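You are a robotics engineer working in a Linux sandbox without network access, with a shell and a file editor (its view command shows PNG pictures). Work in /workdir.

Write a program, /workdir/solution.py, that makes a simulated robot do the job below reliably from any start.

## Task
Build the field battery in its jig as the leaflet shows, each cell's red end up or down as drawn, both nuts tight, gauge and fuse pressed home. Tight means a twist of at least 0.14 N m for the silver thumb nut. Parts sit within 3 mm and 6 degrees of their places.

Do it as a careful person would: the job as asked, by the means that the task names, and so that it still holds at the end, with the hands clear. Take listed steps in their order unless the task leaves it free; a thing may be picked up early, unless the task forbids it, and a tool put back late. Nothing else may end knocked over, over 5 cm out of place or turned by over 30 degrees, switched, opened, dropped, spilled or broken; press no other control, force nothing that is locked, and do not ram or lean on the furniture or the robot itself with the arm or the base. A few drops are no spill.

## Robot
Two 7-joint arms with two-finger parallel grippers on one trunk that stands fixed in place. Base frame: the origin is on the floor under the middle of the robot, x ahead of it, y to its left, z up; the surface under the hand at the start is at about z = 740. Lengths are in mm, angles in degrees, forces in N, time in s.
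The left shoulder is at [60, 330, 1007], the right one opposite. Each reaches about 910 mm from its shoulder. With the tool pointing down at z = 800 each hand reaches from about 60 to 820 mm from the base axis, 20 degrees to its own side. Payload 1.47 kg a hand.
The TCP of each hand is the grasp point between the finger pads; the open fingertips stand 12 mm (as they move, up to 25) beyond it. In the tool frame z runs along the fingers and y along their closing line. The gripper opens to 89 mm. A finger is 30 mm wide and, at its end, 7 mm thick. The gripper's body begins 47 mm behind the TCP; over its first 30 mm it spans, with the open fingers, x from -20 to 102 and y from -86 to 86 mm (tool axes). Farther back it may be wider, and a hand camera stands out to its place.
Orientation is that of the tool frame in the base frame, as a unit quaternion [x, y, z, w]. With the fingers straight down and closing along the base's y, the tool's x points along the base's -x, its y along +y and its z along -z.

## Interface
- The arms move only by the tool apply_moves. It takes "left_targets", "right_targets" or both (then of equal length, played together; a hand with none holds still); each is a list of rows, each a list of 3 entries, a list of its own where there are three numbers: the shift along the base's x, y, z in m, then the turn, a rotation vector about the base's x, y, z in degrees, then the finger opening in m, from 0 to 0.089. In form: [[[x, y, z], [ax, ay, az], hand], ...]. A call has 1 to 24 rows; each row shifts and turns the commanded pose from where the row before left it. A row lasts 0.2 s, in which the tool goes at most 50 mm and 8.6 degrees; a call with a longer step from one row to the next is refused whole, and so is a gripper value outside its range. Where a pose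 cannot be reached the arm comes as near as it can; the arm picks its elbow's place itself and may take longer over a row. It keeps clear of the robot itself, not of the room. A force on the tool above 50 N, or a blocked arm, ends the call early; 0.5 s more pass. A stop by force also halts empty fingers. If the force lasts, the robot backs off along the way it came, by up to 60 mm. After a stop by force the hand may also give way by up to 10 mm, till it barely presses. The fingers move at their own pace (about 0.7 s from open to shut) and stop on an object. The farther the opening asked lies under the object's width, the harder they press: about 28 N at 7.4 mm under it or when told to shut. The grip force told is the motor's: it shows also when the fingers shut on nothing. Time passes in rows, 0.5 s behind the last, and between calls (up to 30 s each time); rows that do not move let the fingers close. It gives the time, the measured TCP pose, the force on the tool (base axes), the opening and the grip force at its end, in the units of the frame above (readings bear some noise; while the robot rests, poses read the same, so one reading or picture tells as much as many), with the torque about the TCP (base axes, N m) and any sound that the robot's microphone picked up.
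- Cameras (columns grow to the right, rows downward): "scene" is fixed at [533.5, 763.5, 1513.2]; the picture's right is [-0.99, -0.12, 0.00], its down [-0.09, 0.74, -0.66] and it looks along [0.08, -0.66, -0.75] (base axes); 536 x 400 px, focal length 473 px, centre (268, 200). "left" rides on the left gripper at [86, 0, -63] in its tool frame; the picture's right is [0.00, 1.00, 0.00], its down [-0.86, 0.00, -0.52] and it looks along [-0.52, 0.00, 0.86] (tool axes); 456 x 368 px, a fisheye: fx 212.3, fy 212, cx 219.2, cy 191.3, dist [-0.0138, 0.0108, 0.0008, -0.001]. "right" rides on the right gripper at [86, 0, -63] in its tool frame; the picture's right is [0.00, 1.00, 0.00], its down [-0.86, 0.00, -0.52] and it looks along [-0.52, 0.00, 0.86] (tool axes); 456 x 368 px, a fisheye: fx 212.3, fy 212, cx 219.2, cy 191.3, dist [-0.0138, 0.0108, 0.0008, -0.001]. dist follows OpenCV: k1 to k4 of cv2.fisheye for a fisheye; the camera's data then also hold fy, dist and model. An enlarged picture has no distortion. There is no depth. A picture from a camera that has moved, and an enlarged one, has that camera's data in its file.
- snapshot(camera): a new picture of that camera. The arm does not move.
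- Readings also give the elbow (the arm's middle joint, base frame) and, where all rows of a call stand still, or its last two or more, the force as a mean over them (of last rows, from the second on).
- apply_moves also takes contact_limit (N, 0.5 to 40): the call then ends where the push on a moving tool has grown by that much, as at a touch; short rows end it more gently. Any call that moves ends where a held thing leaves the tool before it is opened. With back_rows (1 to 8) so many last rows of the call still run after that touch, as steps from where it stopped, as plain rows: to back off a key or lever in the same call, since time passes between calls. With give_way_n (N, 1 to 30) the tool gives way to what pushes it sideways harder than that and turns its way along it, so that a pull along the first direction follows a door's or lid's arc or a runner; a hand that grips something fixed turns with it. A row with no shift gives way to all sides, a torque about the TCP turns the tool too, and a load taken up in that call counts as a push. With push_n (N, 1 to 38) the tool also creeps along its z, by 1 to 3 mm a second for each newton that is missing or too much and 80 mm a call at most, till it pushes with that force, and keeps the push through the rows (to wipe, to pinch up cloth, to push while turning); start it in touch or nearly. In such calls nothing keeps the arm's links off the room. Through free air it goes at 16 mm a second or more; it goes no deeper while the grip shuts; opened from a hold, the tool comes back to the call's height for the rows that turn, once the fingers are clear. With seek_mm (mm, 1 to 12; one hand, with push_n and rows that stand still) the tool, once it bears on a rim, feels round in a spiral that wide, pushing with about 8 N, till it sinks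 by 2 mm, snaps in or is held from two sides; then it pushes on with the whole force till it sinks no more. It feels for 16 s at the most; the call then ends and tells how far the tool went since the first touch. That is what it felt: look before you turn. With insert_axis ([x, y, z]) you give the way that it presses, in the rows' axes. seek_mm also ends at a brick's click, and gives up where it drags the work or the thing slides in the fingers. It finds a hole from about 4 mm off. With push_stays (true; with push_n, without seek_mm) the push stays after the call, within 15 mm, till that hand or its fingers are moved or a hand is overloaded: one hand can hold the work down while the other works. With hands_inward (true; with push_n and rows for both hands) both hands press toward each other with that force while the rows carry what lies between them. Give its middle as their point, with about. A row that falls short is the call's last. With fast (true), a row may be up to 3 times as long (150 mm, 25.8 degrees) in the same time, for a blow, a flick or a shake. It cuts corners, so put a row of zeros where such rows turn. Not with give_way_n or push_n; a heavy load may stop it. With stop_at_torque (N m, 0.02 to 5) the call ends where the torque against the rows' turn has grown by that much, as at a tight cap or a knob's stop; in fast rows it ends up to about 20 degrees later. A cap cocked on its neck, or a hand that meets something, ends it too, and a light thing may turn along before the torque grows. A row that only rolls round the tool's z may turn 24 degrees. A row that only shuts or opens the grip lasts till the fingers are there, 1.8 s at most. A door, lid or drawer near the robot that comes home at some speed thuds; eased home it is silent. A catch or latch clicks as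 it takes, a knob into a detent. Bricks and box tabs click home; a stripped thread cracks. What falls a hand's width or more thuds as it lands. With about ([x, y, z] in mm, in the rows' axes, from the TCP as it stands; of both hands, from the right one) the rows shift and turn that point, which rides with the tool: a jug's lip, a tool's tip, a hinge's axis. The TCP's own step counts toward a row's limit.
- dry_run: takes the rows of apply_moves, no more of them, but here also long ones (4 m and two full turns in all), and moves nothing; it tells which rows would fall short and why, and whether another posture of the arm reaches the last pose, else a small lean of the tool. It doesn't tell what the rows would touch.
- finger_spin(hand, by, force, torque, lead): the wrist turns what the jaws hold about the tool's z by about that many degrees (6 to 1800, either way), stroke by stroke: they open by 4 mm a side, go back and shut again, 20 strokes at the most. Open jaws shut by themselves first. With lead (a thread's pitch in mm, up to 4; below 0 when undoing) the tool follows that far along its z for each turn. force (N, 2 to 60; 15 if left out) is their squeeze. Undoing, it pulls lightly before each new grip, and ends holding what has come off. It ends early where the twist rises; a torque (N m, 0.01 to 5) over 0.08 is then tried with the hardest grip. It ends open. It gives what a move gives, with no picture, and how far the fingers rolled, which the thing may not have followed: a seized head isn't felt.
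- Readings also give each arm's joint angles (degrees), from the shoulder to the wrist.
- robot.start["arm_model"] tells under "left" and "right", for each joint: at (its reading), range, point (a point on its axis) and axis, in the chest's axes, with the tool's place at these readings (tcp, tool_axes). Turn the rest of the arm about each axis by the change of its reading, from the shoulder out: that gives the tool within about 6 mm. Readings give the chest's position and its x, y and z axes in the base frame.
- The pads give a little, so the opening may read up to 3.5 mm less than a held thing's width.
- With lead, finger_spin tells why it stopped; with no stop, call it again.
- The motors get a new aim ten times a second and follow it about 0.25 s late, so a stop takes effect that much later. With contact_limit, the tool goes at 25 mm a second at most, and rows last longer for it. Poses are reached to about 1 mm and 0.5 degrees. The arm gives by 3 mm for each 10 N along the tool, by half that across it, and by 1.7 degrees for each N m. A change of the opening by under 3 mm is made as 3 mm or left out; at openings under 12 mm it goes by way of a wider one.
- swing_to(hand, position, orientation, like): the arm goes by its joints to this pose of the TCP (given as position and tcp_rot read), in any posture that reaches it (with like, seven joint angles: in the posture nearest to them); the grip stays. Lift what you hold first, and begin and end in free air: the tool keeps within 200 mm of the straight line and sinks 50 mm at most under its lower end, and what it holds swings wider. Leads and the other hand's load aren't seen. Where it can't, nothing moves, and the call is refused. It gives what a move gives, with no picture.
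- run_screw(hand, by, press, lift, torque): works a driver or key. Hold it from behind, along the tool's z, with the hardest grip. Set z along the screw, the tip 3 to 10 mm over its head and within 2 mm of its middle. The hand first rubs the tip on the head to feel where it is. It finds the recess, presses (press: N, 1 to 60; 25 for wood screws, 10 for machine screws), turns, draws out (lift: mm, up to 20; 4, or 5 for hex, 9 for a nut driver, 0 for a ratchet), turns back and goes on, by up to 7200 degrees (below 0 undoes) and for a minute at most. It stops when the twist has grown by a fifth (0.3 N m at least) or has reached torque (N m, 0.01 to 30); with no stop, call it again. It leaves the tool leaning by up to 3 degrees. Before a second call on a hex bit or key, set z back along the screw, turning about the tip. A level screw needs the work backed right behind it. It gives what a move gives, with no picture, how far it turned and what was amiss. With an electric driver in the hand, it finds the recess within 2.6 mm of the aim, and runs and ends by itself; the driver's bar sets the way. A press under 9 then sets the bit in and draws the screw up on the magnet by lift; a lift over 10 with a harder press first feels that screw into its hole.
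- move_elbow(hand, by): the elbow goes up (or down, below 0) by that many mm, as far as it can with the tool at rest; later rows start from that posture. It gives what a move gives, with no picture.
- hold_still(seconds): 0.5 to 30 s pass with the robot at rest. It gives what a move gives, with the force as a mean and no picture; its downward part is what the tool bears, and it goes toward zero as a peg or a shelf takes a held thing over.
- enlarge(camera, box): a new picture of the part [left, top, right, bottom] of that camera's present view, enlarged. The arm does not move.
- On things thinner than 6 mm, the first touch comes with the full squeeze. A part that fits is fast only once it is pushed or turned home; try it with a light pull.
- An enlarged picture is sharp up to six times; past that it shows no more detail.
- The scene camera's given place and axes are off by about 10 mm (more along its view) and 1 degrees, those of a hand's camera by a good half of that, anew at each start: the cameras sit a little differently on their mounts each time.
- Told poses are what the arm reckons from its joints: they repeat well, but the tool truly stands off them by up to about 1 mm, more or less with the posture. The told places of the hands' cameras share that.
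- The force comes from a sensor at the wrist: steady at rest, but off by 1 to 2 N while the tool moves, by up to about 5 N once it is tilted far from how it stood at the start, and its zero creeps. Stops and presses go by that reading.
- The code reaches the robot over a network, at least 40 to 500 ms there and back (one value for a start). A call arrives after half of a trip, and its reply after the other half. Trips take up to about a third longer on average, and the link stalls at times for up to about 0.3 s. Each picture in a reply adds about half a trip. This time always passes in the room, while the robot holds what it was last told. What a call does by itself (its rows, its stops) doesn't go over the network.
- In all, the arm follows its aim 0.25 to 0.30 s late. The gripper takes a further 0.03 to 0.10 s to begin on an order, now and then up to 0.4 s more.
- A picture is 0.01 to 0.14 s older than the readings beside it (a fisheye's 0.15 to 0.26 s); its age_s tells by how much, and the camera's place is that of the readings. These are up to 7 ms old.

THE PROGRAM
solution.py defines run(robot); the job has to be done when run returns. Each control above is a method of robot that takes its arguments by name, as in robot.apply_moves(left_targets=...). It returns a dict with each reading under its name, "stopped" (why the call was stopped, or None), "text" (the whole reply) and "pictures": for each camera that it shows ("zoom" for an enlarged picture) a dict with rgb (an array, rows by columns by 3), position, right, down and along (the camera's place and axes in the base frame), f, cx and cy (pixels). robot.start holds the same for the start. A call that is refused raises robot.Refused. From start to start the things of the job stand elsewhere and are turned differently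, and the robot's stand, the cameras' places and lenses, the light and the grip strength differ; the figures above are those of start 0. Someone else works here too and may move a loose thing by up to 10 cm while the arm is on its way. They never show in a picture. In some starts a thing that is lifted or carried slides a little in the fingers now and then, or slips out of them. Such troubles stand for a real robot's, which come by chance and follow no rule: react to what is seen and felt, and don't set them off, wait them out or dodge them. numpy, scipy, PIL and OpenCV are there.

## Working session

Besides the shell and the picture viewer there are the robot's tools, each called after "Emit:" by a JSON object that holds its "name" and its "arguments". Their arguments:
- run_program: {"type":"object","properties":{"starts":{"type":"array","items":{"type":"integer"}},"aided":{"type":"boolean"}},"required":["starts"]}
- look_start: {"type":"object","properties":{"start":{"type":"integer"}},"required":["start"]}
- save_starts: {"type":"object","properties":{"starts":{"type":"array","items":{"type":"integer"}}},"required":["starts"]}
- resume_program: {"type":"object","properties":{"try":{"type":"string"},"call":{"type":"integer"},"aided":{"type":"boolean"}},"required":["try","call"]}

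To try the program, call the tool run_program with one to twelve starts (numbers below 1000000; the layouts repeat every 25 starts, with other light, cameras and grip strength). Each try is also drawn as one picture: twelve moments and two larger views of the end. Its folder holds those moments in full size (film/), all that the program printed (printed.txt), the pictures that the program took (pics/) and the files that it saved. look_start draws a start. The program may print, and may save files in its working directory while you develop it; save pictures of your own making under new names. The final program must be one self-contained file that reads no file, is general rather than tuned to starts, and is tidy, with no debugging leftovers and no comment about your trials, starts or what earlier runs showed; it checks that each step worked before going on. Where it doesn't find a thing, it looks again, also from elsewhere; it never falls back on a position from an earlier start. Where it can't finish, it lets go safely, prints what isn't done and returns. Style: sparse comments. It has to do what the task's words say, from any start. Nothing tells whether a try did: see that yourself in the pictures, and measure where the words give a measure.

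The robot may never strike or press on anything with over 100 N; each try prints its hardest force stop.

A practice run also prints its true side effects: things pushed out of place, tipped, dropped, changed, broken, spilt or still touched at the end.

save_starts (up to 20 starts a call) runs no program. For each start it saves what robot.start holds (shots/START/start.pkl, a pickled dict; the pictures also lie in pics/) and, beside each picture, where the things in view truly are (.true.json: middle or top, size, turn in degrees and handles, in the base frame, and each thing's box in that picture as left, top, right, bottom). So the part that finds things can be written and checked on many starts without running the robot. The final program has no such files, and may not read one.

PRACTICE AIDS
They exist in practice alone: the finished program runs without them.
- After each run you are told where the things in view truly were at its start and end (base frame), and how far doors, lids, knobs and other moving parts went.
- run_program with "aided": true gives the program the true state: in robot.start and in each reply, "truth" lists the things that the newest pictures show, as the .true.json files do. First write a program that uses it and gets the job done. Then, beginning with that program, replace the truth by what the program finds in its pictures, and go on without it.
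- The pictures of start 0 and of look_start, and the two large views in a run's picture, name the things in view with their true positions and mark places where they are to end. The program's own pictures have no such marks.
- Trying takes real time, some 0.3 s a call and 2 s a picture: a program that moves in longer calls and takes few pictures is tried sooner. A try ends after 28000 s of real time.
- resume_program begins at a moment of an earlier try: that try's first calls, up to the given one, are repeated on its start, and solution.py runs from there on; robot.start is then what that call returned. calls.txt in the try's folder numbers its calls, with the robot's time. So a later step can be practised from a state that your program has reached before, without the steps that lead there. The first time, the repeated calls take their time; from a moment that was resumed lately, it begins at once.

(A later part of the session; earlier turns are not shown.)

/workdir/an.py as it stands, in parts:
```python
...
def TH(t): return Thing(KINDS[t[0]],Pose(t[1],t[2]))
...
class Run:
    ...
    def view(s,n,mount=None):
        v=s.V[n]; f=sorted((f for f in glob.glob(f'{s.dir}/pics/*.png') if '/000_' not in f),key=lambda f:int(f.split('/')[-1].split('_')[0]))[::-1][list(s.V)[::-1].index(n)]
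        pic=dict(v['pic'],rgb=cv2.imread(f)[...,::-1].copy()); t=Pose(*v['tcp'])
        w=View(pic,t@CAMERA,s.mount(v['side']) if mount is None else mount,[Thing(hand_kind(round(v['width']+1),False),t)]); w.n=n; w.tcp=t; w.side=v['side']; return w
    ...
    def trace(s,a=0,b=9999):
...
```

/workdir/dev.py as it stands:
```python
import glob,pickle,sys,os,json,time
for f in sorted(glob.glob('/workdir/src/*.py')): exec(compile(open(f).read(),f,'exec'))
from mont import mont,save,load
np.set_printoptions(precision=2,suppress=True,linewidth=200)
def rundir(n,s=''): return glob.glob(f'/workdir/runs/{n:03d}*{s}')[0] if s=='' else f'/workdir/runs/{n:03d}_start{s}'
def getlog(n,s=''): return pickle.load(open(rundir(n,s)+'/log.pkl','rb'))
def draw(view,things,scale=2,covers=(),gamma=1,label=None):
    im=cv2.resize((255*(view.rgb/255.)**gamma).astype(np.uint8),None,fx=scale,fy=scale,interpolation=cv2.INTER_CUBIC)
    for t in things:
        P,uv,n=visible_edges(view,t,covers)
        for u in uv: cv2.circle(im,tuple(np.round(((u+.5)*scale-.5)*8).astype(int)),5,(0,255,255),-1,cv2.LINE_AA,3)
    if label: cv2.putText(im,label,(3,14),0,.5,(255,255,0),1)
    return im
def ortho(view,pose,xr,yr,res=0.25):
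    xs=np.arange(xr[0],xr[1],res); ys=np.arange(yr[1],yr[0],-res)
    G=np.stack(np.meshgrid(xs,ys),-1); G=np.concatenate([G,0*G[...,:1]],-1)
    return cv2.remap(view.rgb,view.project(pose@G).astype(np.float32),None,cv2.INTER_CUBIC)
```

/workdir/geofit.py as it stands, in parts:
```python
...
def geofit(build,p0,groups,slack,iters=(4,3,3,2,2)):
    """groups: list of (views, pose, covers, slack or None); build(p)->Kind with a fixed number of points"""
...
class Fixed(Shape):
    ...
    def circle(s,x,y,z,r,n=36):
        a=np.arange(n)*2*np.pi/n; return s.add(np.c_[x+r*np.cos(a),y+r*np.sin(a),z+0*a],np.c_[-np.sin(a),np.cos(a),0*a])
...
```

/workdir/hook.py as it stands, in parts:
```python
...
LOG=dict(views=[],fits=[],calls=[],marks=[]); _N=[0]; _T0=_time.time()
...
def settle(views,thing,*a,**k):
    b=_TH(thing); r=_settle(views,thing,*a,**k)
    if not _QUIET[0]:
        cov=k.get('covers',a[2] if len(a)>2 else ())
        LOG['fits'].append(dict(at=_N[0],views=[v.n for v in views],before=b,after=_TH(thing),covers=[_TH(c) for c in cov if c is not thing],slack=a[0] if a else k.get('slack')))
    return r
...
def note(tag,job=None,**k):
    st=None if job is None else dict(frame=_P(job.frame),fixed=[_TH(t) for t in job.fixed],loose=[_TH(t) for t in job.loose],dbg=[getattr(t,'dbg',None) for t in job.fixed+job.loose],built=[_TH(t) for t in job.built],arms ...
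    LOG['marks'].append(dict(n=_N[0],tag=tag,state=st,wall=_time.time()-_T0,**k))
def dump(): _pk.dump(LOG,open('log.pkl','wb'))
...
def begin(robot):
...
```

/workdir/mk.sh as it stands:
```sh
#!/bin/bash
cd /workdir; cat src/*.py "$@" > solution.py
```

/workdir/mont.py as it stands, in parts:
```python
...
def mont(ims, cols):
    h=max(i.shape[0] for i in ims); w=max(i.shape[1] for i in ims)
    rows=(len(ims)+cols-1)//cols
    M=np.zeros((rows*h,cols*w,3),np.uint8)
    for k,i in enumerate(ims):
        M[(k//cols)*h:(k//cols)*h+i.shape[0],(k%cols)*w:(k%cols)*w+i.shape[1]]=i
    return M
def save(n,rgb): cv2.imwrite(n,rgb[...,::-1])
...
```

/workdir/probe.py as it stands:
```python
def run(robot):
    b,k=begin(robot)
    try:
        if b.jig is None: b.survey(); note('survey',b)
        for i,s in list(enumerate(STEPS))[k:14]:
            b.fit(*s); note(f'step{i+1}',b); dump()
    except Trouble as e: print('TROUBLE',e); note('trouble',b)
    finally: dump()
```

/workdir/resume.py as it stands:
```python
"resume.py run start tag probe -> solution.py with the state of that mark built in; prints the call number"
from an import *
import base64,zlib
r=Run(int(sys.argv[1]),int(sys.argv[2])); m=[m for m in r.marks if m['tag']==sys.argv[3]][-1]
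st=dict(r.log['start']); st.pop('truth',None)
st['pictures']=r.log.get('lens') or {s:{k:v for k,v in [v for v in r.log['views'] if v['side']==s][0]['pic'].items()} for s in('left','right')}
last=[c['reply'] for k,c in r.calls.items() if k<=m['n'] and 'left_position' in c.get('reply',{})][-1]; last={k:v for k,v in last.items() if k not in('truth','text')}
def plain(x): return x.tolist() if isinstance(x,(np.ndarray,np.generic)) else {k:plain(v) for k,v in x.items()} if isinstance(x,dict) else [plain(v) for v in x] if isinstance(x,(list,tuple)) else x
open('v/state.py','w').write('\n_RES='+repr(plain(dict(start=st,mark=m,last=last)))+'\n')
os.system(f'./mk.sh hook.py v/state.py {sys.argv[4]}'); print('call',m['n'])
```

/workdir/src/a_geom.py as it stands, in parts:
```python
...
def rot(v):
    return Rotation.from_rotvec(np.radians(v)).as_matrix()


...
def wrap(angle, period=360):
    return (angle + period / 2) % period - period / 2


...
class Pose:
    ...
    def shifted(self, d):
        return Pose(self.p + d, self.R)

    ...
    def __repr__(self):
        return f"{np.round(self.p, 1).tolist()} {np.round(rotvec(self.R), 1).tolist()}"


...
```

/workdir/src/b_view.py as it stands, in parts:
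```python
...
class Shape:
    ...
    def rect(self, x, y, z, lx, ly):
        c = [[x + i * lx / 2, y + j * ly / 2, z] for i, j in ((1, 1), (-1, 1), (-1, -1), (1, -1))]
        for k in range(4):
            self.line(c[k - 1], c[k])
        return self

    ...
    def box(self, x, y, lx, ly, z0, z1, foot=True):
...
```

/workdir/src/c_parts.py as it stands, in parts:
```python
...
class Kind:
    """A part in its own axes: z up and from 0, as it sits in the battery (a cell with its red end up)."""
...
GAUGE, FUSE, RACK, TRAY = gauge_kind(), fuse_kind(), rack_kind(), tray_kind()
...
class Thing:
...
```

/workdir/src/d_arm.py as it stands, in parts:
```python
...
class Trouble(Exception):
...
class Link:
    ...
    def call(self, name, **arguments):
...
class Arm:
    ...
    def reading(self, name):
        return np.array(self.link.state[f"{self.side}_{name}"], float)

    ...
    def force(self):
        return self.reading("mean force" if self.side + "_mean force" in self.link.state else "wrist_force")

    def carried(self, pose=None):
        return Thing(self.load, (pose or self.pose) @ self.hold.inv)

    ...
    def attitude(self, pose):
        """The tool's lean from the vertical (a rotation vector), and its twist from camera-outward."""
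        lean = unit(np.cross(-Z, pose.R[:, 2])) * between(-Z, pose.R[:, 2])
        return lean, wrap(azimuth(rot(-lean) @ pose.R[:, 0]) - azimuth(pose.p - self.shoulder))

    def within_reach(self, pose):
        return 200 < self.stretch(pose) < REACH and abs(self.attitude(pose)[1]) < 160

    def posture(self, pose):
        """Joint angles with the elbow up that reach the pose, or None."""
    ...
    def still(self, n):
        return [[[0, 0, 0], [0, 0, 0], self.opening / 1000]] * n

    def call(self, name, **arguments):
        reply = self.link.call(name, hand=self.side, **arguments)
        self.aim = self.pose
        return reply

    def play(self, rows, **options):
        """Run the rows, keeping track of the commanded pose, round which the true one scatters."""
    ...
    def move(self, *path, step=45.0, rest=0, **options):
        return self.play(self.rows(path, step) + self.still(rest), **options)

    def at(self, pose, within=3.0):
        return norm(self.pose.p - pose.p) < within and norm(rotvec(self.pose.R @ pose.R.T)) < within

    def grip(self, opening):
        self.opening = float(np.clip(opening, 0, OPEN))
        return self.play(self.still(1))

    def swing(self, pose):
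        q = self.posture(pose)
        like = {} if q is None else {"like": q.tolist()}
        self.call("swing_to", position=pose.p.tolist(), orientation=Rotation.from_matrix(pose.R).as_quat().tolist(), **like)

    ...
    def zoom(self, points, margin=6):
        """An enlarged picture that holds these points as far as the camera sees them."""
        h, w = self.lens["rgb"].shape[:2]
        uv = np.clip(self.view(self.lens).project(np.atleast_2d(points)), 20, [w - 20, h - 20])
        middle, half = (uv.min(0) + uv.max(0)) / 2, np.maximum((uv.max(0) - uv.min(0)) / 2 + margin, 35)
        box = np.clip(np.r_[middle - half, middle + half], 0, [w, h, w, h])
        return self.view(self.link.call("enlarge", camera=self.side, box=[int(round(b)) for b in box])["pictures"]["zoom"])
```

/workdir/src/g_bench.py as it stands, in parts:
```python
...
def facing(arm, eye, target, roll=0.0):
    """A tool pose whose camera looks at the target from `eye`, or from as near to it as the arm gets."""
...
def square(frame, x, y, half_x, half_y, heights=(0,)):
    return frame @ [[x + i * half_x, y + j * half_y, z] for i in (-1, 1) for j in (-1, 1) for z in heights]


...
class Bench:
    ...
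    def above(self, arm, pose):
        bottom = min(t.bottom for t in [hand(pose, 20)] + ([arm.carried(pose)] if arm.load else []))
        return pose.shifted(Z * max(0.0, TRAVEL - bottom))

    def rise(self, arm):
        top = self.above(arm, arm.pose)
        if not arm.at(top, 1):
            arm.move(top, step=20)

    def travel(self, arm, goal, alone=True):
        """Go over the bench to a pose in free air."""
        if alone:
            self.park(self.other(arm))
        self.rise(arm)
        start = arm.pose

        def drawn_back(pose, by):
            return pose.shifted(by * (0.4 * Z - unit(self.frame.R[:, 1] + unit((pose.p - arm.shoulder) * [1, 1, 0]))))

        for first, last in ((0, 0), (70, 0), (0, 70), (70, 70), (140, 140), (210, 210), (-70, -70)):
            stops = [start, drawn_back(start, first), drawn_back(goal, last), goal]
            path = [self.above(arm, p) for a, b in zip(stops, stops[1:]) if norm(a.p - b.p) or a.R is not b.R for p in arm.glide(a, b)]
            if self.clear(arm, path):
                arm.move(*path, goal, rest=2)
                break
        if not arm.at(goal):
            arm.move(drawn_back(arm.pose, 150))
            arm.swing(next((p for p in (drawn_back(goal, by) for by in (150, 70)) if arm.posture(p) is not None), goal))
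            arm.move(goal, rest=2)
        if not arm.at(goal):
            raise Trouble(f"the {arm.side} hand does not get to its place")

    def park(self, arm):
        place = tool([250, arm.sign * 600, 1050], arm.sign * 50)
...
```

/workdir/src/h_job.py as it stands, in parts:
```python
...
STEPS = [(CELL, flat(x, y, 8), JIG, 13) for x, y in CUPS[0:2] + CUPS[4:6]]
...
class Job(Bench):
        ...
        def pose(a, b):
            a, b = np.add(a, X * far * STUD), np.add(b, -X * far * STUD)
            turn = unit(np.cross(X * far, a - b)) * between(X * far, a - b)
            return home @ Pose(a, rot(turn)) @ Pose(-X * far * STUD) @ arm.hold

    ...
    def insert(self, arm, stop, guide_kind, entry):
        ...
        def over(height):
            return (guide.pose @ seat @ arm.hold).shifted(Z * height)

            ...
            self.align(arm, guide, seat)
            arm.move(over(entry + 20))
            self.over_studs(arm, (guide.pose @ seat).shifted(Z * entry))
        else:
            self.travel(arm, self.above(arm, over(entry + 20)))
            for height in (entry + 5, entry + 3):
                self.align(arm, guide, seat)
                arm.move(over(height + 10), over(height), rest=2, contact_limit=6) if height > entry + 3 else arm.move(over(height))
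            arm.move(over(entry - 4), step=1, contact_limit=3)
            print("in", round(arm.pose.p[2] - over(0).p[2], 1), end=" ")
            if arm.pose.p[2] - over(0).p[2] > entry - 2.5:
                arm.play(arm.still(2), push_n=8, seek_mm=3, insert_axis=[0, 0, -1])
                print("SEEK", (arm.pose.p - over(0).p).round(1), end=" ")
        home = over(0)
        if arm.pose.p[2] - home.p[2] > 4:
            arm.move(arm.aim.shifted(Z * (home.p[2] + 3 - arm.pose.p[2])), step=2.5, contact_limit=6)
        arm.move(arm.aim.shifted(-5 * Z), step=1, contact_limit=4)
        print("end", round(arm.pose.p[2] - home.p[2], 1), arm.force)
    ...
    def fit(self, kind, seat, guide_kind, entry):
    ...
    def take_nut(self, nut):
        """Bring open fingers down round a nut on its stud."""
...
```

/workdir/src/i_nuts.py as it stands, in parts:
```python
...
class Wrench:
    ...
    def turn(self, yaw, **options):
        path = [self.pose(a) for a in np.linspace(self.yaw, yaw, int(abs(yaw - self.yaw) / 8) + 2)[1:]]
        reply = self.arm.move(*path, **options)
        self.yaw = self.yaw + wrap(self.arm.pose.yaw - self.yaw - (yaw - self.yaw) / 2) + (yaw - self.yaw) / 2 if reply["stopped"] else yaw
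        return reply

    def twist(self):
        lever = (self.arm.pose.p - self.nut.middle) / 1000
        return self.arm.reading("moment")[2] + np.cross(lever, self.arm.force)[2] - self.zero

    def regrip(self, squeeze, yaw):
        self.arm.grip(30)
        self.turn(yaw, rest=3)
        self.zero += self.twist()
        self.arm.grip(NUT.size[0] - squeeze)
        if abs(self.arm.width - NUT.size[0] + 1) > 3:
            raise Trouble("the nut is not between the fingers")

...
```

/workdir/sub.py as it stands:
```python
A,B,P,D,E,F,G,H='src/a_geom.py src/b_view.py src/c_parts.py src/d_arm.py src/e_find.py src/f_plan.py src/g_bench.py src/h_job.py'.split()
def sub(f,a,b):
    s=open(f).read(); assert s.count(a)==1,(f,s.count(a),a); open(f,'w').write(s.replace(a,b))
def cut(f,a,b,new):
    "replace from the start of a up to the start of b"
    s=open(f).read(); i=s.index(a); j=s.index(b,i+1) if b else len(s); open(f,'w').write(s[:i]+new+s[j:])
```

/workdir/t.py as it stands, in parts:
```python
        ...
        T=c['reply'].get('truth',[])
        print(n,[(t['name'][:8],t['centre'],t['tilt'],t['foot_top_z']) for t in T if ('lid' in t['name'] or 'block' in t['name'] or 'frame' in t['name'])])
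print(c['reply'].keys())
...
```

Emit:
{"name": "resume_program", "arguments": {"try": "018_start0", "call": 765, "aided": true}}

```text
start 0: the program ran to its end; ended at 2055 s after 184 calls; force stops 0; side effects: none; picture: runs/019_start0/film.png
truly, at the start (base frame, mm): lithium cell middle [728.0, 320.0, 772.0], turned -81.0 degrees; lithium cell middle [597.0, 223.0, 772.0], turned -92.0 degrees; lithium cell middle [616.0, 334.0, 778.0], turned -103.0 degrees; lithium cell middle [635.0, 460.0, 772.0], turned 95.0 degrees; lithium cell middle [745.0, 393.0, 772.0], turned 82.0 degrees; lithium cell middle [704.0, 415.0, 772.0], turned 4.0 degrees; lithium cell middle [864.0, 378.0, 772.0], turned 31.0 degrees; lithium cell middle [644.0, 279.0, 778.0], turned -103.0 degrees; orange frame middle [573.0, 91.0, 749.0], turned 88.0 degrees; red contact block middle [580.0, -56.0, 747.0], turned -78.0 degrees; blue contact block middle [560.0, -175.0, 747.0], turned -167.0 degrees; black contact block middle [386.0, -144.0, 747.0], turned 109.0 degrees; pack lid middle [478.0, 65.0, 749.0], turned -104.0 degrees; silver thumb nut middle [657.0, 218.0, 746.0], turned 39.0 degrees; silver thumb nut middle [604.0, 417.0, 746.0], turned -116.0 degrees; pack fuse middle [494.0, -72.0, 743.0], turned -104.0 degrees
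truly, at the end (base frame, mm): lithium cell middle [718.0, 58.0, 780.0], turned -127.0 degrees; lithium cell middle [734.0, 128.0, 780.0], turned -119.0 degrees; lithium cell middle [688.0, 65.0, 780.0], turned 66.0 degrees; lithium cell middle [704.0, 135.0, 780.0], turned 67.0 degrees; lithium cell middle [710.0, 23.0, 780.0], turned 95.0 degrees; lithium cell middle [680.0, 30.0, 780.0], turned -134.0 degrees; lithium cell middle [696.0, 100.0, 780.0], turned -103.0 degrees; orange frame middle [707.0, 79.0, 809.0], turned 77.0 degrees; red contact block middle [719.0, 131.0, 820.0], turned -103.0 degrees; blue contact block middle [707.0, 79.0, 820.0], turned -103.0 degrees; black contact block middle [695.0, 27.0, 820.0], turned 77.0 degrees; pack lid middle [707.0, 78.0, 836.0], turned -103.0 degrees; silver thumb nut middle [687.0, -5.0, 843.0], turned -54.0 degrees; silver thumb nut middle [726.0, 163.0, 843.0], turned 125.0 degrees; pack fuse middle [494.0, -72.0, 743.0], turned -104.0 degrees; charge gauge module middle [470.0, -168.0, 749.0], turned -44.0 degrees

screw right 5 160.0 0.82 0.76 [0.1 1 -0.09 [ 0. -0.  0.] S ][('pack lid', 836.0, 0, -103.0), ('silver t', 843.0, 0, -1.0), ('silver t', 843.0, 0, 161.0)]
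[0.15 3 -0.08 [1. 1. 0.] S ][('pack lid', 836.0, 0, -103.0), ('silver t', 843.0, 0, -3.0), ('silver t', 843.0, 0, 161.0)]
[0.2 32 -0.08 [ 2. -0.  0.] S ][('pack lid', 836.0, 0, -103.0), ('silver t', 843.0, 0, -31.0), ('silver t', 843.0, 0, 161.0)]

screw left 0 160.0 0.72 0.71 [0.15 13 -0.12 [-0. -1. -0.] S ][('pack lid', 836.0, 0, -103.0), ('silver t', 843.0, 0, -31.0), ('silver t', 843.0, 0, 161.0)]
[0.2 15 -0.07 [-0. -0. -0.] S ][('pack lid', 836.0, 0, -103.0), ('silver t', 843.0, 0, -31.0), ('silver t', 843.0, 0, 161.0)]

screw right 5 160.0 0.76 0.78 [0.2 22 0.02 [ 0. -0.  0.] S ][('pack lid', 836.0, 0, -103.0), ('silver t', 843.0, 0, -54.0), ('silver t', 843.0, 0, 161.0)]

screw left 0 160.0 0.75 0.71 [0.2 14 -0.08 [-0.  0.  0.] S ][('pack lid', 836.0, 0, -103.0), ('silver t', 843.0, 0, -54.0), ('silver t', 843.0, 0, 161.0)]
[0.25 16 -0.03 [-0. -0.  0.] S ][('pack lid', 836.0, 0, -103.0), ('silver t', 843.0, 0, -54.0), ('silver t', 843.0, 0, 161.0)]
[0.3 160 0.15 [-1.  0.  0.]  ][0.3 160 0.04 [ 0. -2. -0.]  ][0.3 160 -0.04 [-0. -0.  0.]  ][0.3 23 -0.01 [ 0. -0.  0.] S ][('pack lid', 836.0, 0, -103.0), ('silver t', 843.0, 0, -54.0), ('silver t', 843.0, 0, 154.0)]
[0.35 160 0.04 [-0. -1.  0.]  ][0.35 160 0.04 [-0. -1.  0.]  ][0.35 159 0.09 [-0. -1.  0.]  ][0.35 160 0.06 [ 0. -0. -0.]  ][('pack lid', 836.0, 0, -103.0), ('silver t', 843.0, 0, -54.0), ('silver t', 843.0, 0, 145.0)]
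[0.4 160 0.13 [-0. -0.  0.]  ][0.4 160 0.12 [-1. -1.  0.]  ][0.4 160 0.13 [-0. -1.  0.]  ][0.4 160 0.13 [-0. -1.  0.]  ][('pack lid', 836.0, 0, -103.0), ('silver t', 843.0, 0, -54.0), ('silver t', 843.0, 0, 138.0)]
[0.5 160 0.14 [-1. -1.  0.]  ][0.5 159 0.20 [-0. -0.  0.]  ][0.5 159 0.21 [-0. -0.  0.]  ][0.5 160 0.19 [-1.  0.  0.]  ][('pack lid', 836.0, 0, -103.0), ('silver t', 843.0, 0, -54.0), ('silver t', 843.0, 0, 132.0)]
[0.6 159 0.22 [-1. -0.  0.]  ][0.6 159 0.26 [-2.  1.  0.]  ][0.6 160 0.27 [-1. -1.  0.]  ][0.6 159 0.20 [-1. -0.  0.]  ][('pack lid', 836.0, 0, -103.0), ('silver t', 843.0, 0, -54.0), ('silver t', 843.0, 0, 125.0)]
```

```bash
cd /workdir && python - <<'E'
from an import *
r=Run(18,0)
M={m['n']:m['tag'] for m in r.marks}
for n,c in r.calls.items():
    if n-1 in M: print('--',M[n-1])
    if c['name']=='enlarge' and n>481: print(n,[(t['centre'][1],t['yaw']) for t in c['reply'].get('truth',[]) if 'nut' in t['name']],end='; ')
print()
r=Run(19,0)
import re
print(set(l for c in r.calls.values() for l in c['reply']['text'].split('\n') if not re.match(r'(left|right|chest|t:)',l) and c['name']!='enlarge' ) .__repr__()[:1500])
print([(m['tag'],m['n']) for m in r.marks])
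r.trace(772,786)
E
```

```text
-- survey
-- step15
483 [(-5.0, 9.0), (163.0, -129.0)]; 485 [(-5.0, 9.0), (163.0, -129.0)]; 544 [(-5.0, 9.0), (163.0, -119.0)]; -- A6
548 [(-5.0, 9.0), (163.0, -119.0)]; 550 [(-5.0, 9.0), (163.0, -119.0)]; 609 [(-4.0, 16.0), (164.0, -119.0)]; -- Bbear
638 [(-5.0, -36.0), (163.0, -119.0)]; 644 [(-4.0, 68.0), (164.0, -119.0)]; -- Bback
648 [(-4.0, 68.0), (164.0, -119.0)]; 650 [(-4.0, 68.0), (164.0, -119.0)]; 657 [(-4.0, 68.0), (164.0, -134.0)]; 686 [(-5.0, 68.0), (163.0, 175.0)]; -- Atight
690 [(-5.0, 68.0), (163.0, 175.0)]; 692 [(-5.0, 68.0), (163.0, 175.0)]; 699 [(-5.0, 59.0), (163.0, 175.0)]; 728 [(-4.0, 0.0), (163.0, 175.0)]; -- Btight
732 [(-4.0, 0.0), (163.0, 175.0)]; 734 [(-4.0, 0.0), (163.0, 175.0)]; 764 [(-4.0, 0.0), (163.0, 161.0)]; 
{'stopped in row 3 (right hand): the torque grew by the amount asked; the commanded pose is now the measured one', 'stopped in row 11 (right hand): the torque grew by the amount asked; the commanded pose is now the measured one', 'stopped in row 9 (left hand): the torque grew by the amount asked; the commanded pose is now the measured one', 'stopped in row 8 (right hand): the torque grew by the amount asked; the commanded pose is now the measured one', 'stopped in row 6 (left hand): the torque grew by the amount asked; the commanded pose is now the measured one', 'stopped in row 2 (right hand): the torque grew by the amount asked; the commanded pose is now the measured one'}
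[('survey', 765), ('tight', 822)]
772 apply r 1 d=0.0,0.0,0.0 w=0 g=30  > 687.3,-3.5,865.5 F=-0.2,-0.3,0.3 M=-0.01,0.02,0.01 w=29.2 g=0.0 
773 apply r 14 d=-0.5,0.4,0.0 w=80 g=30  > 686.8,-2.9,865.4 F=-0.2,0.0,0.1 M=-0.06,0.02,0.00 w=29.2 g=0.2 
774 apply r 1 d=0.0,0.0,0.0 w=0 g=12  > 687.1,-3.0,865.4 F=1.8,0.6,0.3 M=-0.06,0.08,0.01 w=20.8 g=22.5 
775 apply r 24 d=0.1,-0.0,-0.2 w=80 g=12 {'stop_at_torque': 0.1} > 687.2,-3.1,865.4 F=0.2,-0.2,0.4 M=-0.05,0.03,-0.09 w=20.8 g=21.9 stopped in row 2 (right hand): the torque grew by the amount asked; th
776 apply r 1 d=0.0,0.0,0.0 w=0 g=32  > 687.2,-3.1,865.3 F=-0.1,0.0,0.1 M=-0.06,0.02,-0.01 w=32.4 g=0.0 
777 enlarge
778 apply r 1 d=0.0,0.0,0.0 w=0 g=30  > 687.2,-3.1,865.5 F=0.0,-0.2,-0.1 M=-0.02,0.04,0.00 w=29.2 g=0.0 
779 apply r 4 d=-0.7,0.4,-0.1 w=1 g=30  > 686.0,-2.3,865.4 F=-0.2,0.0,0.2 M=-0.06,0.02,0.00 w=29.2 g=0.2 
780 apply r 1 d=0.0,0.0,0.0 w=0 g=12  > 686.4,-2.3,865.5 F=1.8,1.0,0.1 M=-0.07,0.02,-0.01 w=20.8 g=22.4 
781 apply r 24 d=0.5,-0.3,-0.2 w=80 g=12 {'stop_at_torque': 0.15} > 686.7,-2.1,865.3 F=1.4,0.7,0.1 M=-0.04,0.03,-0.08 w=20.8 g=21.6 stopped in row 3 (right hand): the torque grew by the amount asked; th
782 apply r 1 d=0.0,0.0,0.0 w=0 g=32  > 686.7,-2.1,865.2 F=-0.1,0.0,0.2 M=-0.05,0.02,0.00 w=32.4 g=0.0 
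783 enlarge
784 apply r 1 d=0.0,0.0,0.0 w=0 g=30  > 686.8,-2.1,865.3 F=-0.2,0.0,0.3 M=-0.05,0.01,0.00 w=29.2 g=0.0 
785 apply r 4 d=-0.2,-0.6,0.0 w=3 g=30  > 685.8,-2.6,865.4 F=-0.2,-0.1,0.3 M=-0.05,0.01,0.00 w=29.2 g=0.1 
786 apply r 1 d=0.0,0.0,0.0 w=0 g=12  > 686.4,-2.7,865.5 F=1.2,0.3,0.3 M=-0.01,0.03,-0.03 w=21.2 g=22.3 
```

```bash
cd /workdir && cat > probe2.py <<'E'
def run(robot):
    b,k=begin(robot); A,B=b.built[-2:]
    def tr(w):
        w.arm.grip(32); w.arm.zoom(square(w.nut.pose,0,0,25,25,(0,12)))
        T=LOG['calls'][-1]['reply'].get('truth',[])
        print([(t['centre'][2],t['yaw']) for t in T if 'nut' in t['name']])
    def nip(w,T,n=48):
        w.regrip(21,w.first); a=w.arm; g=a.reading('grasp_force')
        r=a.move(*[w.pose(y) for y in np.linspace(w.first,w.last,n+1)[1:]],stop_at_torque=T)
        w.yaw=w.first+wrap(a.pose.yaw-w.first+90)-90
        print(f"[{T} g{g} {w.first-w.yaw:.0f} {w.twist():.2f} {'S' if r['stopped'] else ''}]",end='')
        tr(w)
    try:
        w=b.take_nut(B)
        for T in(.2,.22,.25,.25,.28): nip(w,T)
        for T in(.25,.3,.35,.35): nip(w,T,20)
        w.regrip(9,w.first)
        for i in range(24): w.turn(w.yaw-2.5); print(f'{w.twist():.2f}',end=' ')
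        tr(w)
        w=b.take_nut(A)
        for T in(.15,.2,.25,.3):
            r=w.arm.call('finger_spin',by=200,torque=T,lead=0.8,force=15); print(r['text'].split('left_position')[0][:500],r['text'].split('\n')[-1][:300]); tr(w); w.arm.move(w.pose(w.yaw))
    except Trouble as e: print('TROUBLE',e); note('trouble',b)
    finally: dump()
E
python resume.py 19 0 tight probe2.py
```

```text
call 822
```

Emit:
{"name": "resume_program", "arguments": {"try": "019_start0", "call": 822, "aided": true}}

```text
start 0: the program ran to its end; ended at 1820 s after 111 calls; force stops 0; side effects: none; picture: runs/020_start0/film.png
truly, at the start (base frame, mm): lithium cell middle [728.0, 320.0, 772.0], turned -81.0 degrees; lithium cell middle [597.0, 223.0, 772.0], turned -92.0 degrees; lithium cell middle [616.0, 334.0, 778.0], turned -103.0 degrees; lithium cell middle [635.0, 460.0, 772.0], turned 95.0 degrees; lithium cell middle [745.0, 393.0, 772.0], turned 82.0 degrees; lithium cell middle [704.0, 415.0, 772.0], turned 4.0 degrees; lithium cell middle [864.0, 378.0, 772.0], turned 31.0 degrees; lithium cell middle [644.0, 279.0, 778.0], turned -103.0 degrees; orange frame middle [573.0, 91.0, 749.0], turned 88.0 degrees; red contact block middle [580.0, -56.0, 747.0], turned -78.0 degrees; blue contact block middle [560.0, -175.0, 747.0], turned -167.0 degrees; black contact block middle [386.0, -144.0, 747.0], turned 109.0 degrees; pack lid middle [478.0, 65.0, 749.0], turned -104.0 degrees; silver thumb nut middle [657.0, 218.0, 746.0], turned 39.0 degrees; silver thumb nut middle [604.0, 417.0, 746.0], turned -116.0 degrees; pack fuse middle [494.0, -72.0, 743.0], turned -104.0 degrees
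truly, at the end (base frame, mm): lithium cell middle [718.0, 58.0, 780.0], turned -127.0 degrees; lithium cell middle [734.0, 128.0, 780.0], turned -119.0 degrees; lithium cell middle [726.0, 93.0, 780.0], turned -178.0 degrees; lithium cell middle [688.0, 65.0, 780.0], turned 66.0 degrees; lithium cell middle [704.0, 135.0, 780.0], turned 67.0 degrees; lithium cell middle [710.0, 23.0, 780.0], turned 95.0 degrees; lithium cell middle [679.0, 30.0, 780.0], turned -134.0 degrees; lithium cell middle [696.0, 100.0, 780.0], turned -103.0 degrees; orange frame middle [707.0, 79.0, 809.0], turned 77.0 degrees; red contact block middle [719.0, 132.0, 820.0], turned -103.0 degrees; blue contact block middle [707.0, 79.0, 820.0], turned -103.0 degrees; black contact block middle [695.0, 26.0, 820.0], turned 77.0 degrees; pack lid middle [707.0, 78.0, 836.0], turned -103.0 degrees; silver thumb nut middle [687.0, -5.0, 842.0], turned -127.0 degrees; silver thumb nut middle [726.0, 163.0, 843.0], turned 160.0 degrees; pack fuse middle [494.0, -72.0, 743.0], turned -104.0 degrees

screw right 5 160.0 0.8 0.79 [0.2 g28.0 20 -0.16 S][(843.0, -56.0), (843.0, 161.0)]
[0.22 g28.4 22 -0.12 S][(843.0, -59.0), (843.0, 161.0)]
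[0.25 g28.1 37 -0.08 S][(843.0, -72.0), (843.0, 161.0)]
[0.25 g28.0 4 -0.12 S][(843.0, -76.0), (843.0, 161.0)]
[0.28 g28.7 13 -0.03 S][(843.0, -83.0), (843.0, 161.0)]
[0.25 g28.5 15 -0.15 S][(843.0, -88.0), (843.0, 161.0)]
[0.3 g28.5 32 -0.10 S][(843.0, -103.0), (843.0, 161.0)]
[0.35 g27.8 160 0.27 ][(842.0, -122.0), (843.0, 161.0)]
[0.35 g27.5 160 0.17 ][(842.0, -124.0), (843.0, 161.0)]
0.10 0.08 0.05 -0.00 -0.00 0.10 0.19 0.25 0.13 0.19 0.19 0.16 0.16 0.14 0.11 0.11 0.08 0.06 0.02 0.00 0.10 0.20 0.24 0.20 [(842.0, -127.0), (843.0, 161.0)]

screw left 0 160.0 0.75 0.72 t: 1777.3
 stopped: the twist at the wrist rose to the torque asked for
[(842.0, -127.0), (843.0, 161.0)]
t: 1790.8
 stopped: the twist at the wrist rose to the torque asked for
[(842.0, -127.0), (843.0, 161.0)]
t: 1804.3
 stopped: the twist at the wrist rose to the torque asked for
[(842.0, -127.0), (843.0, 161.0)]
t: 1817.9
 stopped: the twist at the wrist rose to the torque asked for
[(842.0, -127.0), (843.0, 160.0)]
```

```bash
cd /workdir && cat > probe2.py <<'E'
def run(robot):
    b,k=begin(robot); a=b.arms[0]
    try:
        for K in(GAUGE,FUSE):
            t=[t for t in b.loose if t.kind is K][0]; print(t.pose)
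            for az,r,h in((0,20,130),(90,120,90),(180,130,80),(270,120,90)):
                b.travel(a,facing(a,t.middle+rot([0,0,az])@X*r+Z*(h+60),t.middle)); a.zoom(t.cloud,8)
        note('seen',b)
    except Trouble as e: print('TROUBLE',e); note('trouble',b)
    finally: dump()
E
python resume.py 19 0 tight probe2.py; cat geofit.py
```

```text
call 822
from an import *
def geofit(build,p0,groups,slack,iters=(4,3,3,2,2)):
    """groups: list of (views, pose, covers, slack or None); build(p)->Kind with a fixed number of points"""
    p=np.array(p0,float); 
    for reach in iters:
        k=build(p); rows=[];es=[];ws=[]; H=np.zeros((len(p),len(p))); g=np.zeros(len(p)); ag=[]
        ks=[build(p+1e-3*d) for d in np.eye(len(p))]
        for G in groups:
            views,pose,cov=G[:3]; t=settle(views,Thing(k,pose),slack,(reach,reach),cov); G[1]=t.pose; ag.append(agreement(views,t,cov,1.5))
            Js=[];E=[];W=[]
            for v in views:
                P,uv,n=visible_edges(v,t,cov); eye=t.pose.inv@v.pose.p; A=k.shape.edges(eye)[0]
                ix=[int(np.argmin(((A-q)**2).sum(1))) for q in P]
                o,w=match_edges(v,uv,n,reach)
                Jp=[((v.project(t.pose@kk.shape.edges(eye)[0][ix])-uv)*n).sum(1)/1e-3 for kk in ks]
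                Jx=[((v.project(Pose(t.middle).nudged(1e-3*d*slack)@(t.pose@P-t.middle))-uv)*n).sum(1)/1e-3 for d in np.eye(6)]
                Js.append(np.array(Jp+Jx).T);E.append(o);W.append(.03*w/(1+(o/(.4*reach))**2))
            Js,E,W=map(np.concatenate,(Js,E,W)); HH=Js.T@(Js*W[:,None]); gg=Js.T@(W*E); m=len(p); HH[m:,m:]+=np.eye(6)
            K=HH[:m,m:]@np.linalg.inv(HH[m:,m:]); H+=HH[:m,:m]-K@HH[m:,:m]; g+=gg[:m]-K@gg[m:]
        p+=np.linalg.solve(H+np.eye(len(p)),g)
    print(p.round(2),np.sqrt(np.diag(np.linalg.inv(H+np.eye(len(p))))).round(2),np.mean(ag).round(2)); return build(p)
class Fixed(Shape):
    "same point count whatever the parameters"
    def circle(s,x,y,z,r,n=36):
        a=np.arange(n)*2*np.pi/n; return s.add(np.c_[x+r*np.cos(a),y+r*np.sin(a),z+0*a],np.c_[-np.sin(a),np.cos(a),0*a])
    def line(s,a,b,n=14):
        a,b=np.array(a,float),np.array(b,float); return s.add(a+(b-a)*((np.arange(n)+.9)/(n+.8))[:,None],unit(b-a))
```

Emit:
{"name": "resume_program", "arguments": {"try": "019_start0", "call": 822, "aided": true}}

```text
start 0: the program ran to its end; ended at 1647 s after 9 calls; force stops 1, the hardest at 50 N; side effects: none; picture: runs/021_start0/film.png
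truly, at the start (base frame, mm): lithium cell middle [728.0, 320.0, 772.0], turned -81.0 degrees; lithium cell middle [597.0, 223.0, 772.0], turned -92.0 degrees; lithium cell middle [616.0, 334.0, 778.0], turned -103.0 degrees; lithium cell middle [635.0, 460.0, 772.0], turned 95.0 degrees; lithium cell middle [745.0, 393.0, 772.0], turned 82.0 degrees; lithium cell middle [704.0, 415.0, 772.0], turned 4.0 degrees; lithium cell middle [864.0, 378.0, 772.0], turned 31.0 degrees; lithium cell middle [644.0, 279.0, 778.0], turned -103.0 degrees; orange frame middle [573.0, 91.0, 749.0], turned 88.0 degrees; red contact block middle [580.0, -56.0, 747.0], turned -78.0 degrees; blue contact block middle [560.0, -175.0, 747.0], turned -167.0 degrees; black contact block middle [386.0, -144.0, 747.0], turned 109.0 degrees; pack lid middle [478.0, 65.0, 749.0], turned -104.0 degrees; silver thumb nut middle [657.0, 218.0, 746.0], turned 39.0 degrees; silver thumb nut middle [604.0, 417.0, 746.0], turned -116.0 degrees; pack fuse middle [494.0, -72.0, 743.0], turned -104.0 degrees
truly, at the end (base frame, mm): lithium cell middle [718.0, 58.0, 780.0], turned -127.0 degrees; lithium cell middle [734.0, 128.0, 780.0], turned -119.0 degrees; lithium cell middle [726.0, 93.0, 780.0], turned -178.0 degrees; lithium cell middle [688.0, 65.0, 780.0], turned 66.0 degrees; lithium cell middle [704.0, 135.0, 780.0], turned 67.0 degrees; lithium cell middle [710.0, 23.0, 780.0], turned 95.0 degrees; lithium cell middle [679.0, 29.0, 780.0], turned -134.0 degrees; lithium cell middle [696.0, 100.0, 780.0], turned -103.0 degrees; orange frame middle [707.0, 79.0, 809.0], turned 77.0 degrees; red contact block middle [719.0, 131.0, 820.0], turned -103.0 degrees; blue contact block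 middle [707.0, 79.0, 820.0], turned -103.0 degrees; black contact block middle [695.0, 26.0, 820.0], turned 77.0 degrees; pack lid middle [707.0, 79.0, 836.0], turned -103.0 degrees; silver thumb nut middle [687.0, -5.0, 843.0], turned -54.0 degrees; silver thumb nut middle [726.0, 163.0, 843.0], turned 161.0 degrees; pack fuse middle [494.0, -72.0, 743.0], turned -104.0 degrees
[469.8, -168.3, 739.5] [0.0, 0.0, -44.3]
TROUBLE the right hand does not get to its place
```

```bash
cd /workdir && python - <<'E'
from an import *
r=Run(21,0); r.trace()
for n,c in r.calls.items(): print(n,c.get('reply',{}).get('right_joint angles'),c.get('reply',{}).get('right_elbow'),(c.get('reply',{}).get('stopped') or '')[:300])
E
```

```text
  -- survey
823 apply r 14 d=-262.1,-186.1,-37.5 w=66 g=32  > 425.2,-189.6,856.9 F=0.1,-0.7,0.4 M=0.04,0.06,0.04 w=31.6 g=0.1 
824 enlarge
825 apply r 3 d=0.0,-0.3,40.3 w=0 g=32  > 425.6,-189.3,897.9 F=0.1,-0.4,0.2 M=0.00,0.05,0.03 w=31.6 g=0.2 
826 apply r 12 d=-4.5,59.5,-46.5 w=41 g=32  > 421.2,-130.0,850.9 F=-0.3,-1.3,0.2 M=0.09,0.01,0.10 w=31.6 g=0.1 
827 enlarge
828 apply r 3 d=0.3,0.0,48.6 w=0 g=32  > 421.2,-130.2,898.8 F=-0.5,-1.5,-0.1 M=0.10,-0.03,0.11 w=31.6 g=0.0 
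829 apply r 4 d=-148.4,-21.7,59.7 w=0 g=32  > 272.8,-151.6,958.5 F=-0.7,-0.8,-0.1 M=0.02,-0.03,0.09 w=31.6 g=0.0 
830 swing r 0 d=0.0,0.0,0.0 w=0 g=0  > 391.6,-28.4,763.6 F=-2.4,-1.9,-7.1 M=0.27,-0.33,0.08 w=32.8 g=0.5 stopped (right hand): the force on the tool passed its limit at 50 N (
831 apply r 9 d=-29.1,-169.6,25.1 w=56 g=32  > 353.1,-171.0,790.9 F=0.4,-2.0,0.1 M=0.13,0.07,0.28 w=31.6 g=0.0 
823 [-14.5, -14.9, 37.7, 154.4, 25.8, 25.2, -19.6] [34.1, -290.1, 1301.0] 
824 None None 
825 [-15.7, -22.4, 37.1, 151.5, 27.7, 35.0, -21.0] [-1.9, -280.1, 1294.1] 
826 [-58.4, -22.6, 99.4, 137.0, -12.4, 44.6, 9.8] [41.0, -200.1, 1274.1] 
827 None None 
828 [-43.8, -19.7, 84.0, 134.6, -14.5, 52.2, 8.1] [29.0, -227.8, 1284.9] 
829 [3.0, -47.2, 51.1, 148.1, 4.2, 71.1, -0.5] [-134.0, -298.9, 1229.9] 
830 [68.4, 19.1, -20.3, 154.4, 9.3, -20.9, 47.2] [129.0, -203.9, 1268.2] stopped (right hand): the force on the tool passed its limit at 50 N (the readings are from after the stop); the commanded pose is now the measured one
831 [98.8, 43.8, -36.0, 177.6, 27.6, -63.6, 26.4] [55.0, -95.1, 1189.1] 
```

```bash
cd /workdir && python - <<'E'
from sub import *
cut(G,'''        if not arm.at(goal):
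            arm.move(drawn_back(arm.pose, 150))''','''        if not arm.at(goal):
            raise Trouble(f"the {arm.side} hand does not get''','''        if not arm.at(goal):
            high = [drawn_back(self.above(arm, goal), by).shifted(Z * 60) for by in (150, 70, 0)]
            high = [pose for pose in high if arm.within_reach(pose) and arm.posture(pose) is not None]
            if high:
                arm.move(drawn_back(self.above(arm, arm.pose), 150).shifted(Z * 60))
                arm.swing(high[0])
                arm.move(goal, rest=2)
''')
from an import *
r=Run(21,0); m=r.marks[0]['state']; g=[TH(t) for t in m['loose'] if t[0]=='gauge'][0]
ims=[]
for n in r.V:
    v=r.view(n); settle([v],g,(5,5,1,0,0,5),(8,6,4,3,2)); ims+= [draw(v,[],1.3,gamma=.8),draw(v,[g],1.3,gamma=.8)]
save('v/z.png',mont(ims,2))
E
```

```text
(no output)
```

View /workdir/v/z.png

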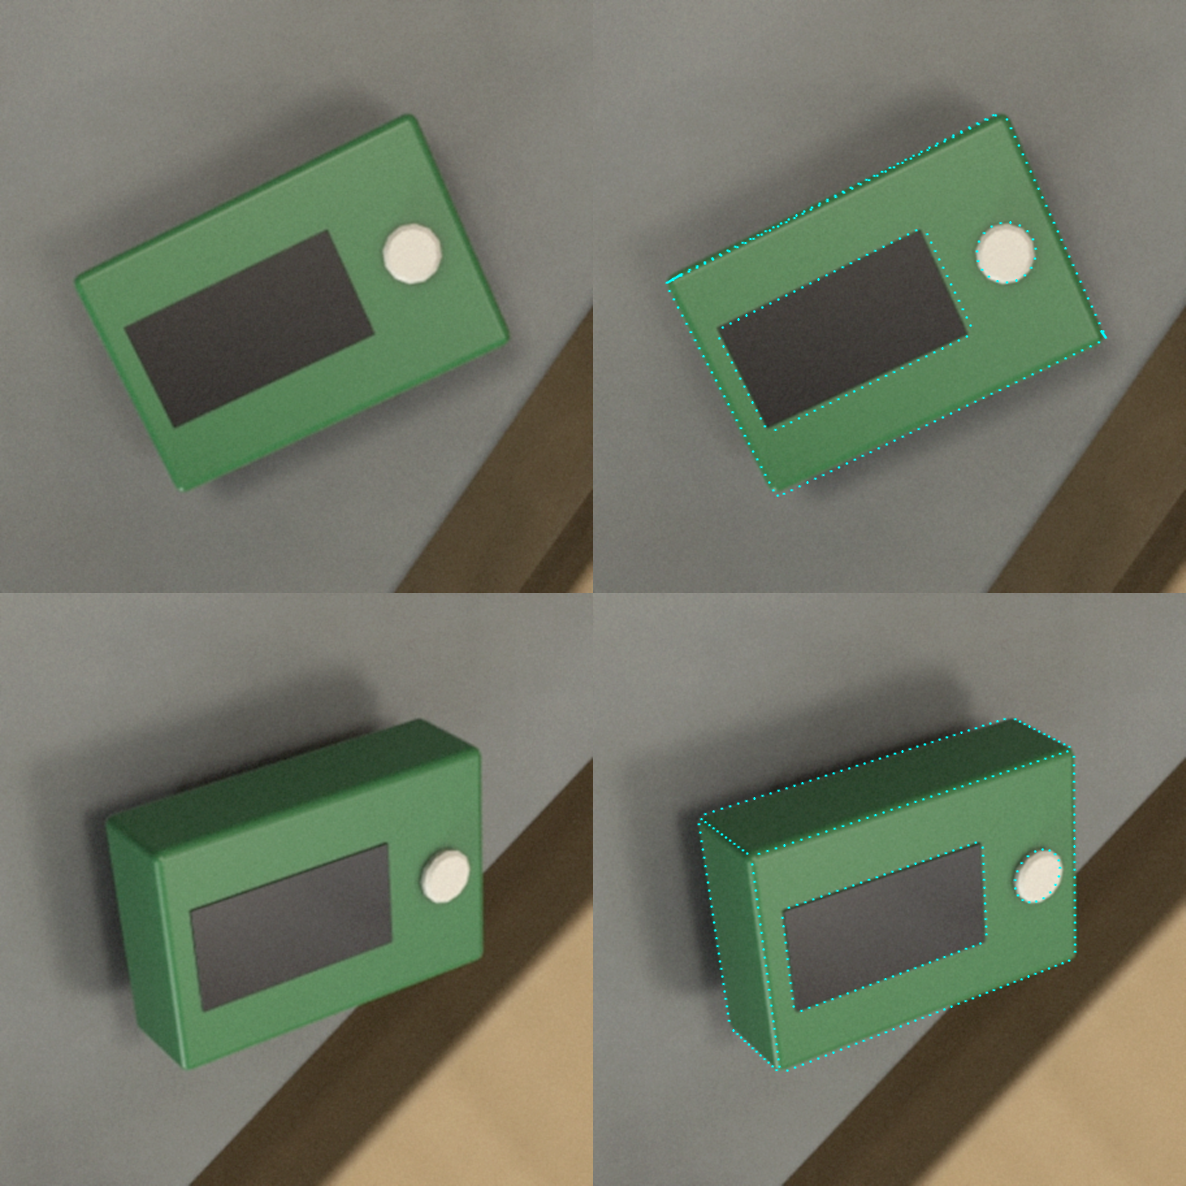

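```bash
cd /workdir && python - <<'E'
from geofit import *
r=Run(21,0); m=r.marks[0]['state']; g=[TH(t) for t in m['loose'] if t[0]=='gauge'][0]
V=[r.view(n) for n in r.V]
def build(p):
    s=Fixed().box(0,0,p[0],p[1],p[2],18.5).rect(p[3],0,p[4],p[5],p[6]).circle(p[7],0,p[8],p[9]); return Kind('g',s,(40,26,18.5))
G=[[[v],settle([v],Thing(GAUGE,g.pose),(5,5,1,0,0,5),(8,6,4,3,2)).pose,[]] for v in V]
geofit(build,[40,26,6.5,-5,18.7,25,12.4,14.2,19.4,3.1],G,np.array([3,3,.5,.3,.3,3]),(6,5,4,3,3))
print([x[1] for x in G])
E
python - <<'E'
from sub import *
sub(H,'''            arm.move(over(entry - 4), step=1, contact_limit=3)
''','''            if arm.load in (GAUGE, FUSE):
                return self.experiment(arm, over, entry, stop, guide, seat)
            arm.move(over(entry - 4), step=1, contact_limit=3)
''')
E
cat > probe2.py <<'E'
def experiment(self,arm,over,entry,stop,guide,seat):
    def tr():
        arm.zoom(np.r_[arm.carried().cloud, square(guide.pose @ seat, 0, 0, 25, 20)])
        print([(t['name'][:8],t['centre'],t['yaw'],t['tilt'],t['foot_top_z']) for t in LOG['calls'][-1]['reply'].get('truth',[]) if t['name'][:8] in('pack fus','charge g')])
    print(arm.attitude(arm.pose)[0].round()); tr(); arm.play(arm.still(3)); f0=arm.force
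    for h in np.arange(entry+2,-12,-1):
        r=arm.move(over(h),rest=2); print(f"{arm.pose.p[2]-over(0).p[2]:.1f}:{(arm.force-f0).round().astype(int).tolist()}{r.get('sound') or ''}".replace(' ',''),end=' ')
        if arm.force[2]-f0[2]>24: break
    tr(); arm.move(arm.pose.shifted(Z*0.3),rest=2)
    self.built.append(Thing(arm.load,stop.part)); k=arm.load; arm.grip(arm.width+1) ; arm.load=None; arm.grip(stop.opening); arm.load=k; tr(); arm.load=None; self.rise(arm)
Job.experiment=experiment
def run(robot):
    b,k=begin(robot)
    try:
        for i in(15,16): b.fit(*STEPS[i]); note(f'step{i+1}',b)
    except Trouble as e: print('TROUBLE',e); note('trouble',b)
    finally: dump()
E
python resume.py 19 0 tight probe2.py
```

```text
[40.16 25.93  6.47 -5.16 18.91 24.45 12.24 14.09 19.92  3.07] [0.21 0.2  0.47 0.16 0.33 0.26 0.24 0.19 0.38 0.1 ] 0.94
[[470.3, -167.3, 738.0] [-0.2, -0.7, -44.9], [469.8, -169.5, 736.7] [-0.8, -0.4, -44.5]]
call 822
```

Emit:
{"name": "resume_program", "arguments": {"try": "019_start0", "call": 822, "aided": true}}

```text
start 0: the program ran to its end; ended at 1766 s after 91 calls; force stops 0; side effects: none; picture: runs/022_start0/film.png
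truly, at the start (base frame, mm): lithium cell middle [728.0, 320.0, 772.0], turned -81.0 degrees; lithium cell middle [597.0, 223.0, 772.0], turned -92.0 degrees; lithium cell middle [616.0, 334.0, 778.0], turned -103.0 degrees; lithium cell middle [635.0, 460.0, 772.0], turned 95.0 degrees; lithium cell middle [745.0, 393.0, 772.0], turned 82.0 degrees; lithium cell middle [704.0, 415.0, 772.0], turned 4.0 degrees; lithium cell middle [864.0, 378.0, 772.0], turned 31.0 degrees; lithium cell middle [644.0, 279.0, 778.0], turned -103.0 degrees; orange frame middle [573.0, 91.0, 749.0], turned 88.0 degrees; red contact block middle [580.0, -56.0, 747.0], turned -78.0 degrees; blue contact block middle [560.0, -175.0, 747.0], turned -167.0 degrees; black contact block middle [386.0, -144.0, 747.0], turned 109.0 degrees; pack lid middle [478.0, 65.0, 749.0], turned -104.0 degrees; silver thumb nut middle [657.0, 218.0, 746.0], turned 39.0 degrees; silver thumb nut middle [604.0, 417.0, 746.0], turned -116.0 degrees; pack fuse middle [494.0, -72.0, 743.0], turned -104.0 degrees
truly, at the end (base frame, mm): lithium cell middle [734.0, 128.0, 780.0], turned -119.0 degrees; lithium cell middle [726.0, 93.0, 780.0], turned -178.0 degrees; lithium cell middle [689.0, 65.0, 780.0], turned 66.0 degrees; lithium cell middle [704.0, 135.0, 780.0], turned 67.0 degrees; lithium cell middle [680.0, 29.0, 780.0], turned -133.0 degrees; lithium cell middle [696.0, 100.0, 780.0], turned -103.0 degrees; orange frame middle [708.0, 78.0, 809.0], turned 77.0 degrees; red contact block middle [720.0, 131.0, 820.0], turned -103.0 degrees; blue contact block middle [708.0, 79.0, 820.0], turned -102.0 degrees; black contact block middle [696.0, 26.0, 820.0], turned 77.0 degrees; pack lid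 middle [708.0, 78.0, 836.0], turned -103.0 degrees; silver thumb nut middle [688.0, -5.0, 843.0], turned -54.0 degrees; silver thumb nut middle [726.0, 162.0, 843.0], turned 161.0 degrees; pack fuse middle [716.0, 113.0, 848.0], turned 77.0 degrees; charge gauge module middle [703.0, 56.0, 848.0], turned -103.0 degrees; pack base middle [707.0, 78.0, 794.0], turned -103.0 degrees
pick gauge left 3.1 0.71 0.58 0.6 0.73 40.0 m1.3/0.69/0.95 SLID a 0.73 m0.1/0.97/0.94 a 0.7 [-2. -7.  0.]
[('pack fus', [494.0, -72.0, 743.0], -104.0, 90, [740.0, 745.0]), ('charge g', [703.0, 56.0, 860.0], -102.0, 3, [850.0, 869.0])]
8.4:[0,0,0] 7.5:[0,0,0] 6.4:[0,0,0] 5.6:[0,0,0] 4.8:[-1,0,1] 4.8:[-3,1,2] 3.7:[-2,0,3] 3.3:[-2,0,4] 2.9:[-4,1,7] 1.4:[-5,2,10] 0.7:[-5,2,12] -1.9:[-5,2,13] -1.8:[-5,2,14] -2.0:[-5,1,16] -2.1:[-7,2,21] -4.1:[-8,2,24] [('pack fus', [494.0, -72.0, 743.0], -104.0, 90, [740.0, 745.0]), ('charge g', [703.0, 56.0, 848.0], -103.0, 1, [838.0, 857.0])]
[('pack fus', [494.0, -72.0, 743.0], -104.0, 90, [740.0, 745.0]), ('charge g', [703.0, 56.0, 848.0], -103.0, 0, [839.0, 857.0])]
pick fuse right 6.9 0.91 0.68 0.67 0.79 18.8 m0.2/0.77/0.79 a 0.82 m0.4/0.89/0.91 a 0.79 [-21. -87.   0.]
[('pack fus', [716.0, 113.0, 856.0], 76.0, 1, [846.0, 866.0]), ('charge g', [703.0, 56.0, 848.0], -103.0, 0, [839.0, 857.0])]
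9.1:[0,0,1] 8.6:[0,0,2] 7.8:[0,0,3] 7.6:[-1,0,4] 7.1:[-2,-1,6] 6.9:[-3,-1,8] 5.4:[-2,0,11] 4.9:[-3,-1,14] 1.2:[-1,1,13] 1.1:[-1,1,14] 1.1:[-2,1,16] 0.5:[-1,1,18] -1.7:[0,2,19] -2.4:[0,2,19] -4.1:[0,2,20] -4.5:[0,2,21] -4.5:[-2,1,24] [('pack fus', [716.0, 113.0, 847.0], 77.0, 1, [838.0, 857.0]), ('charge g', [703.0, 56.0, 848.0], -103.0, 1, [839.0, 857.0])]
[('pack fus', [715.0, 113.0, 848.0], 77.0, 0, [838.0, 858.0]), ('charge g', [703.0, 56.0, 848.0], -103.0, 0, [839.0, 857.0])]
```

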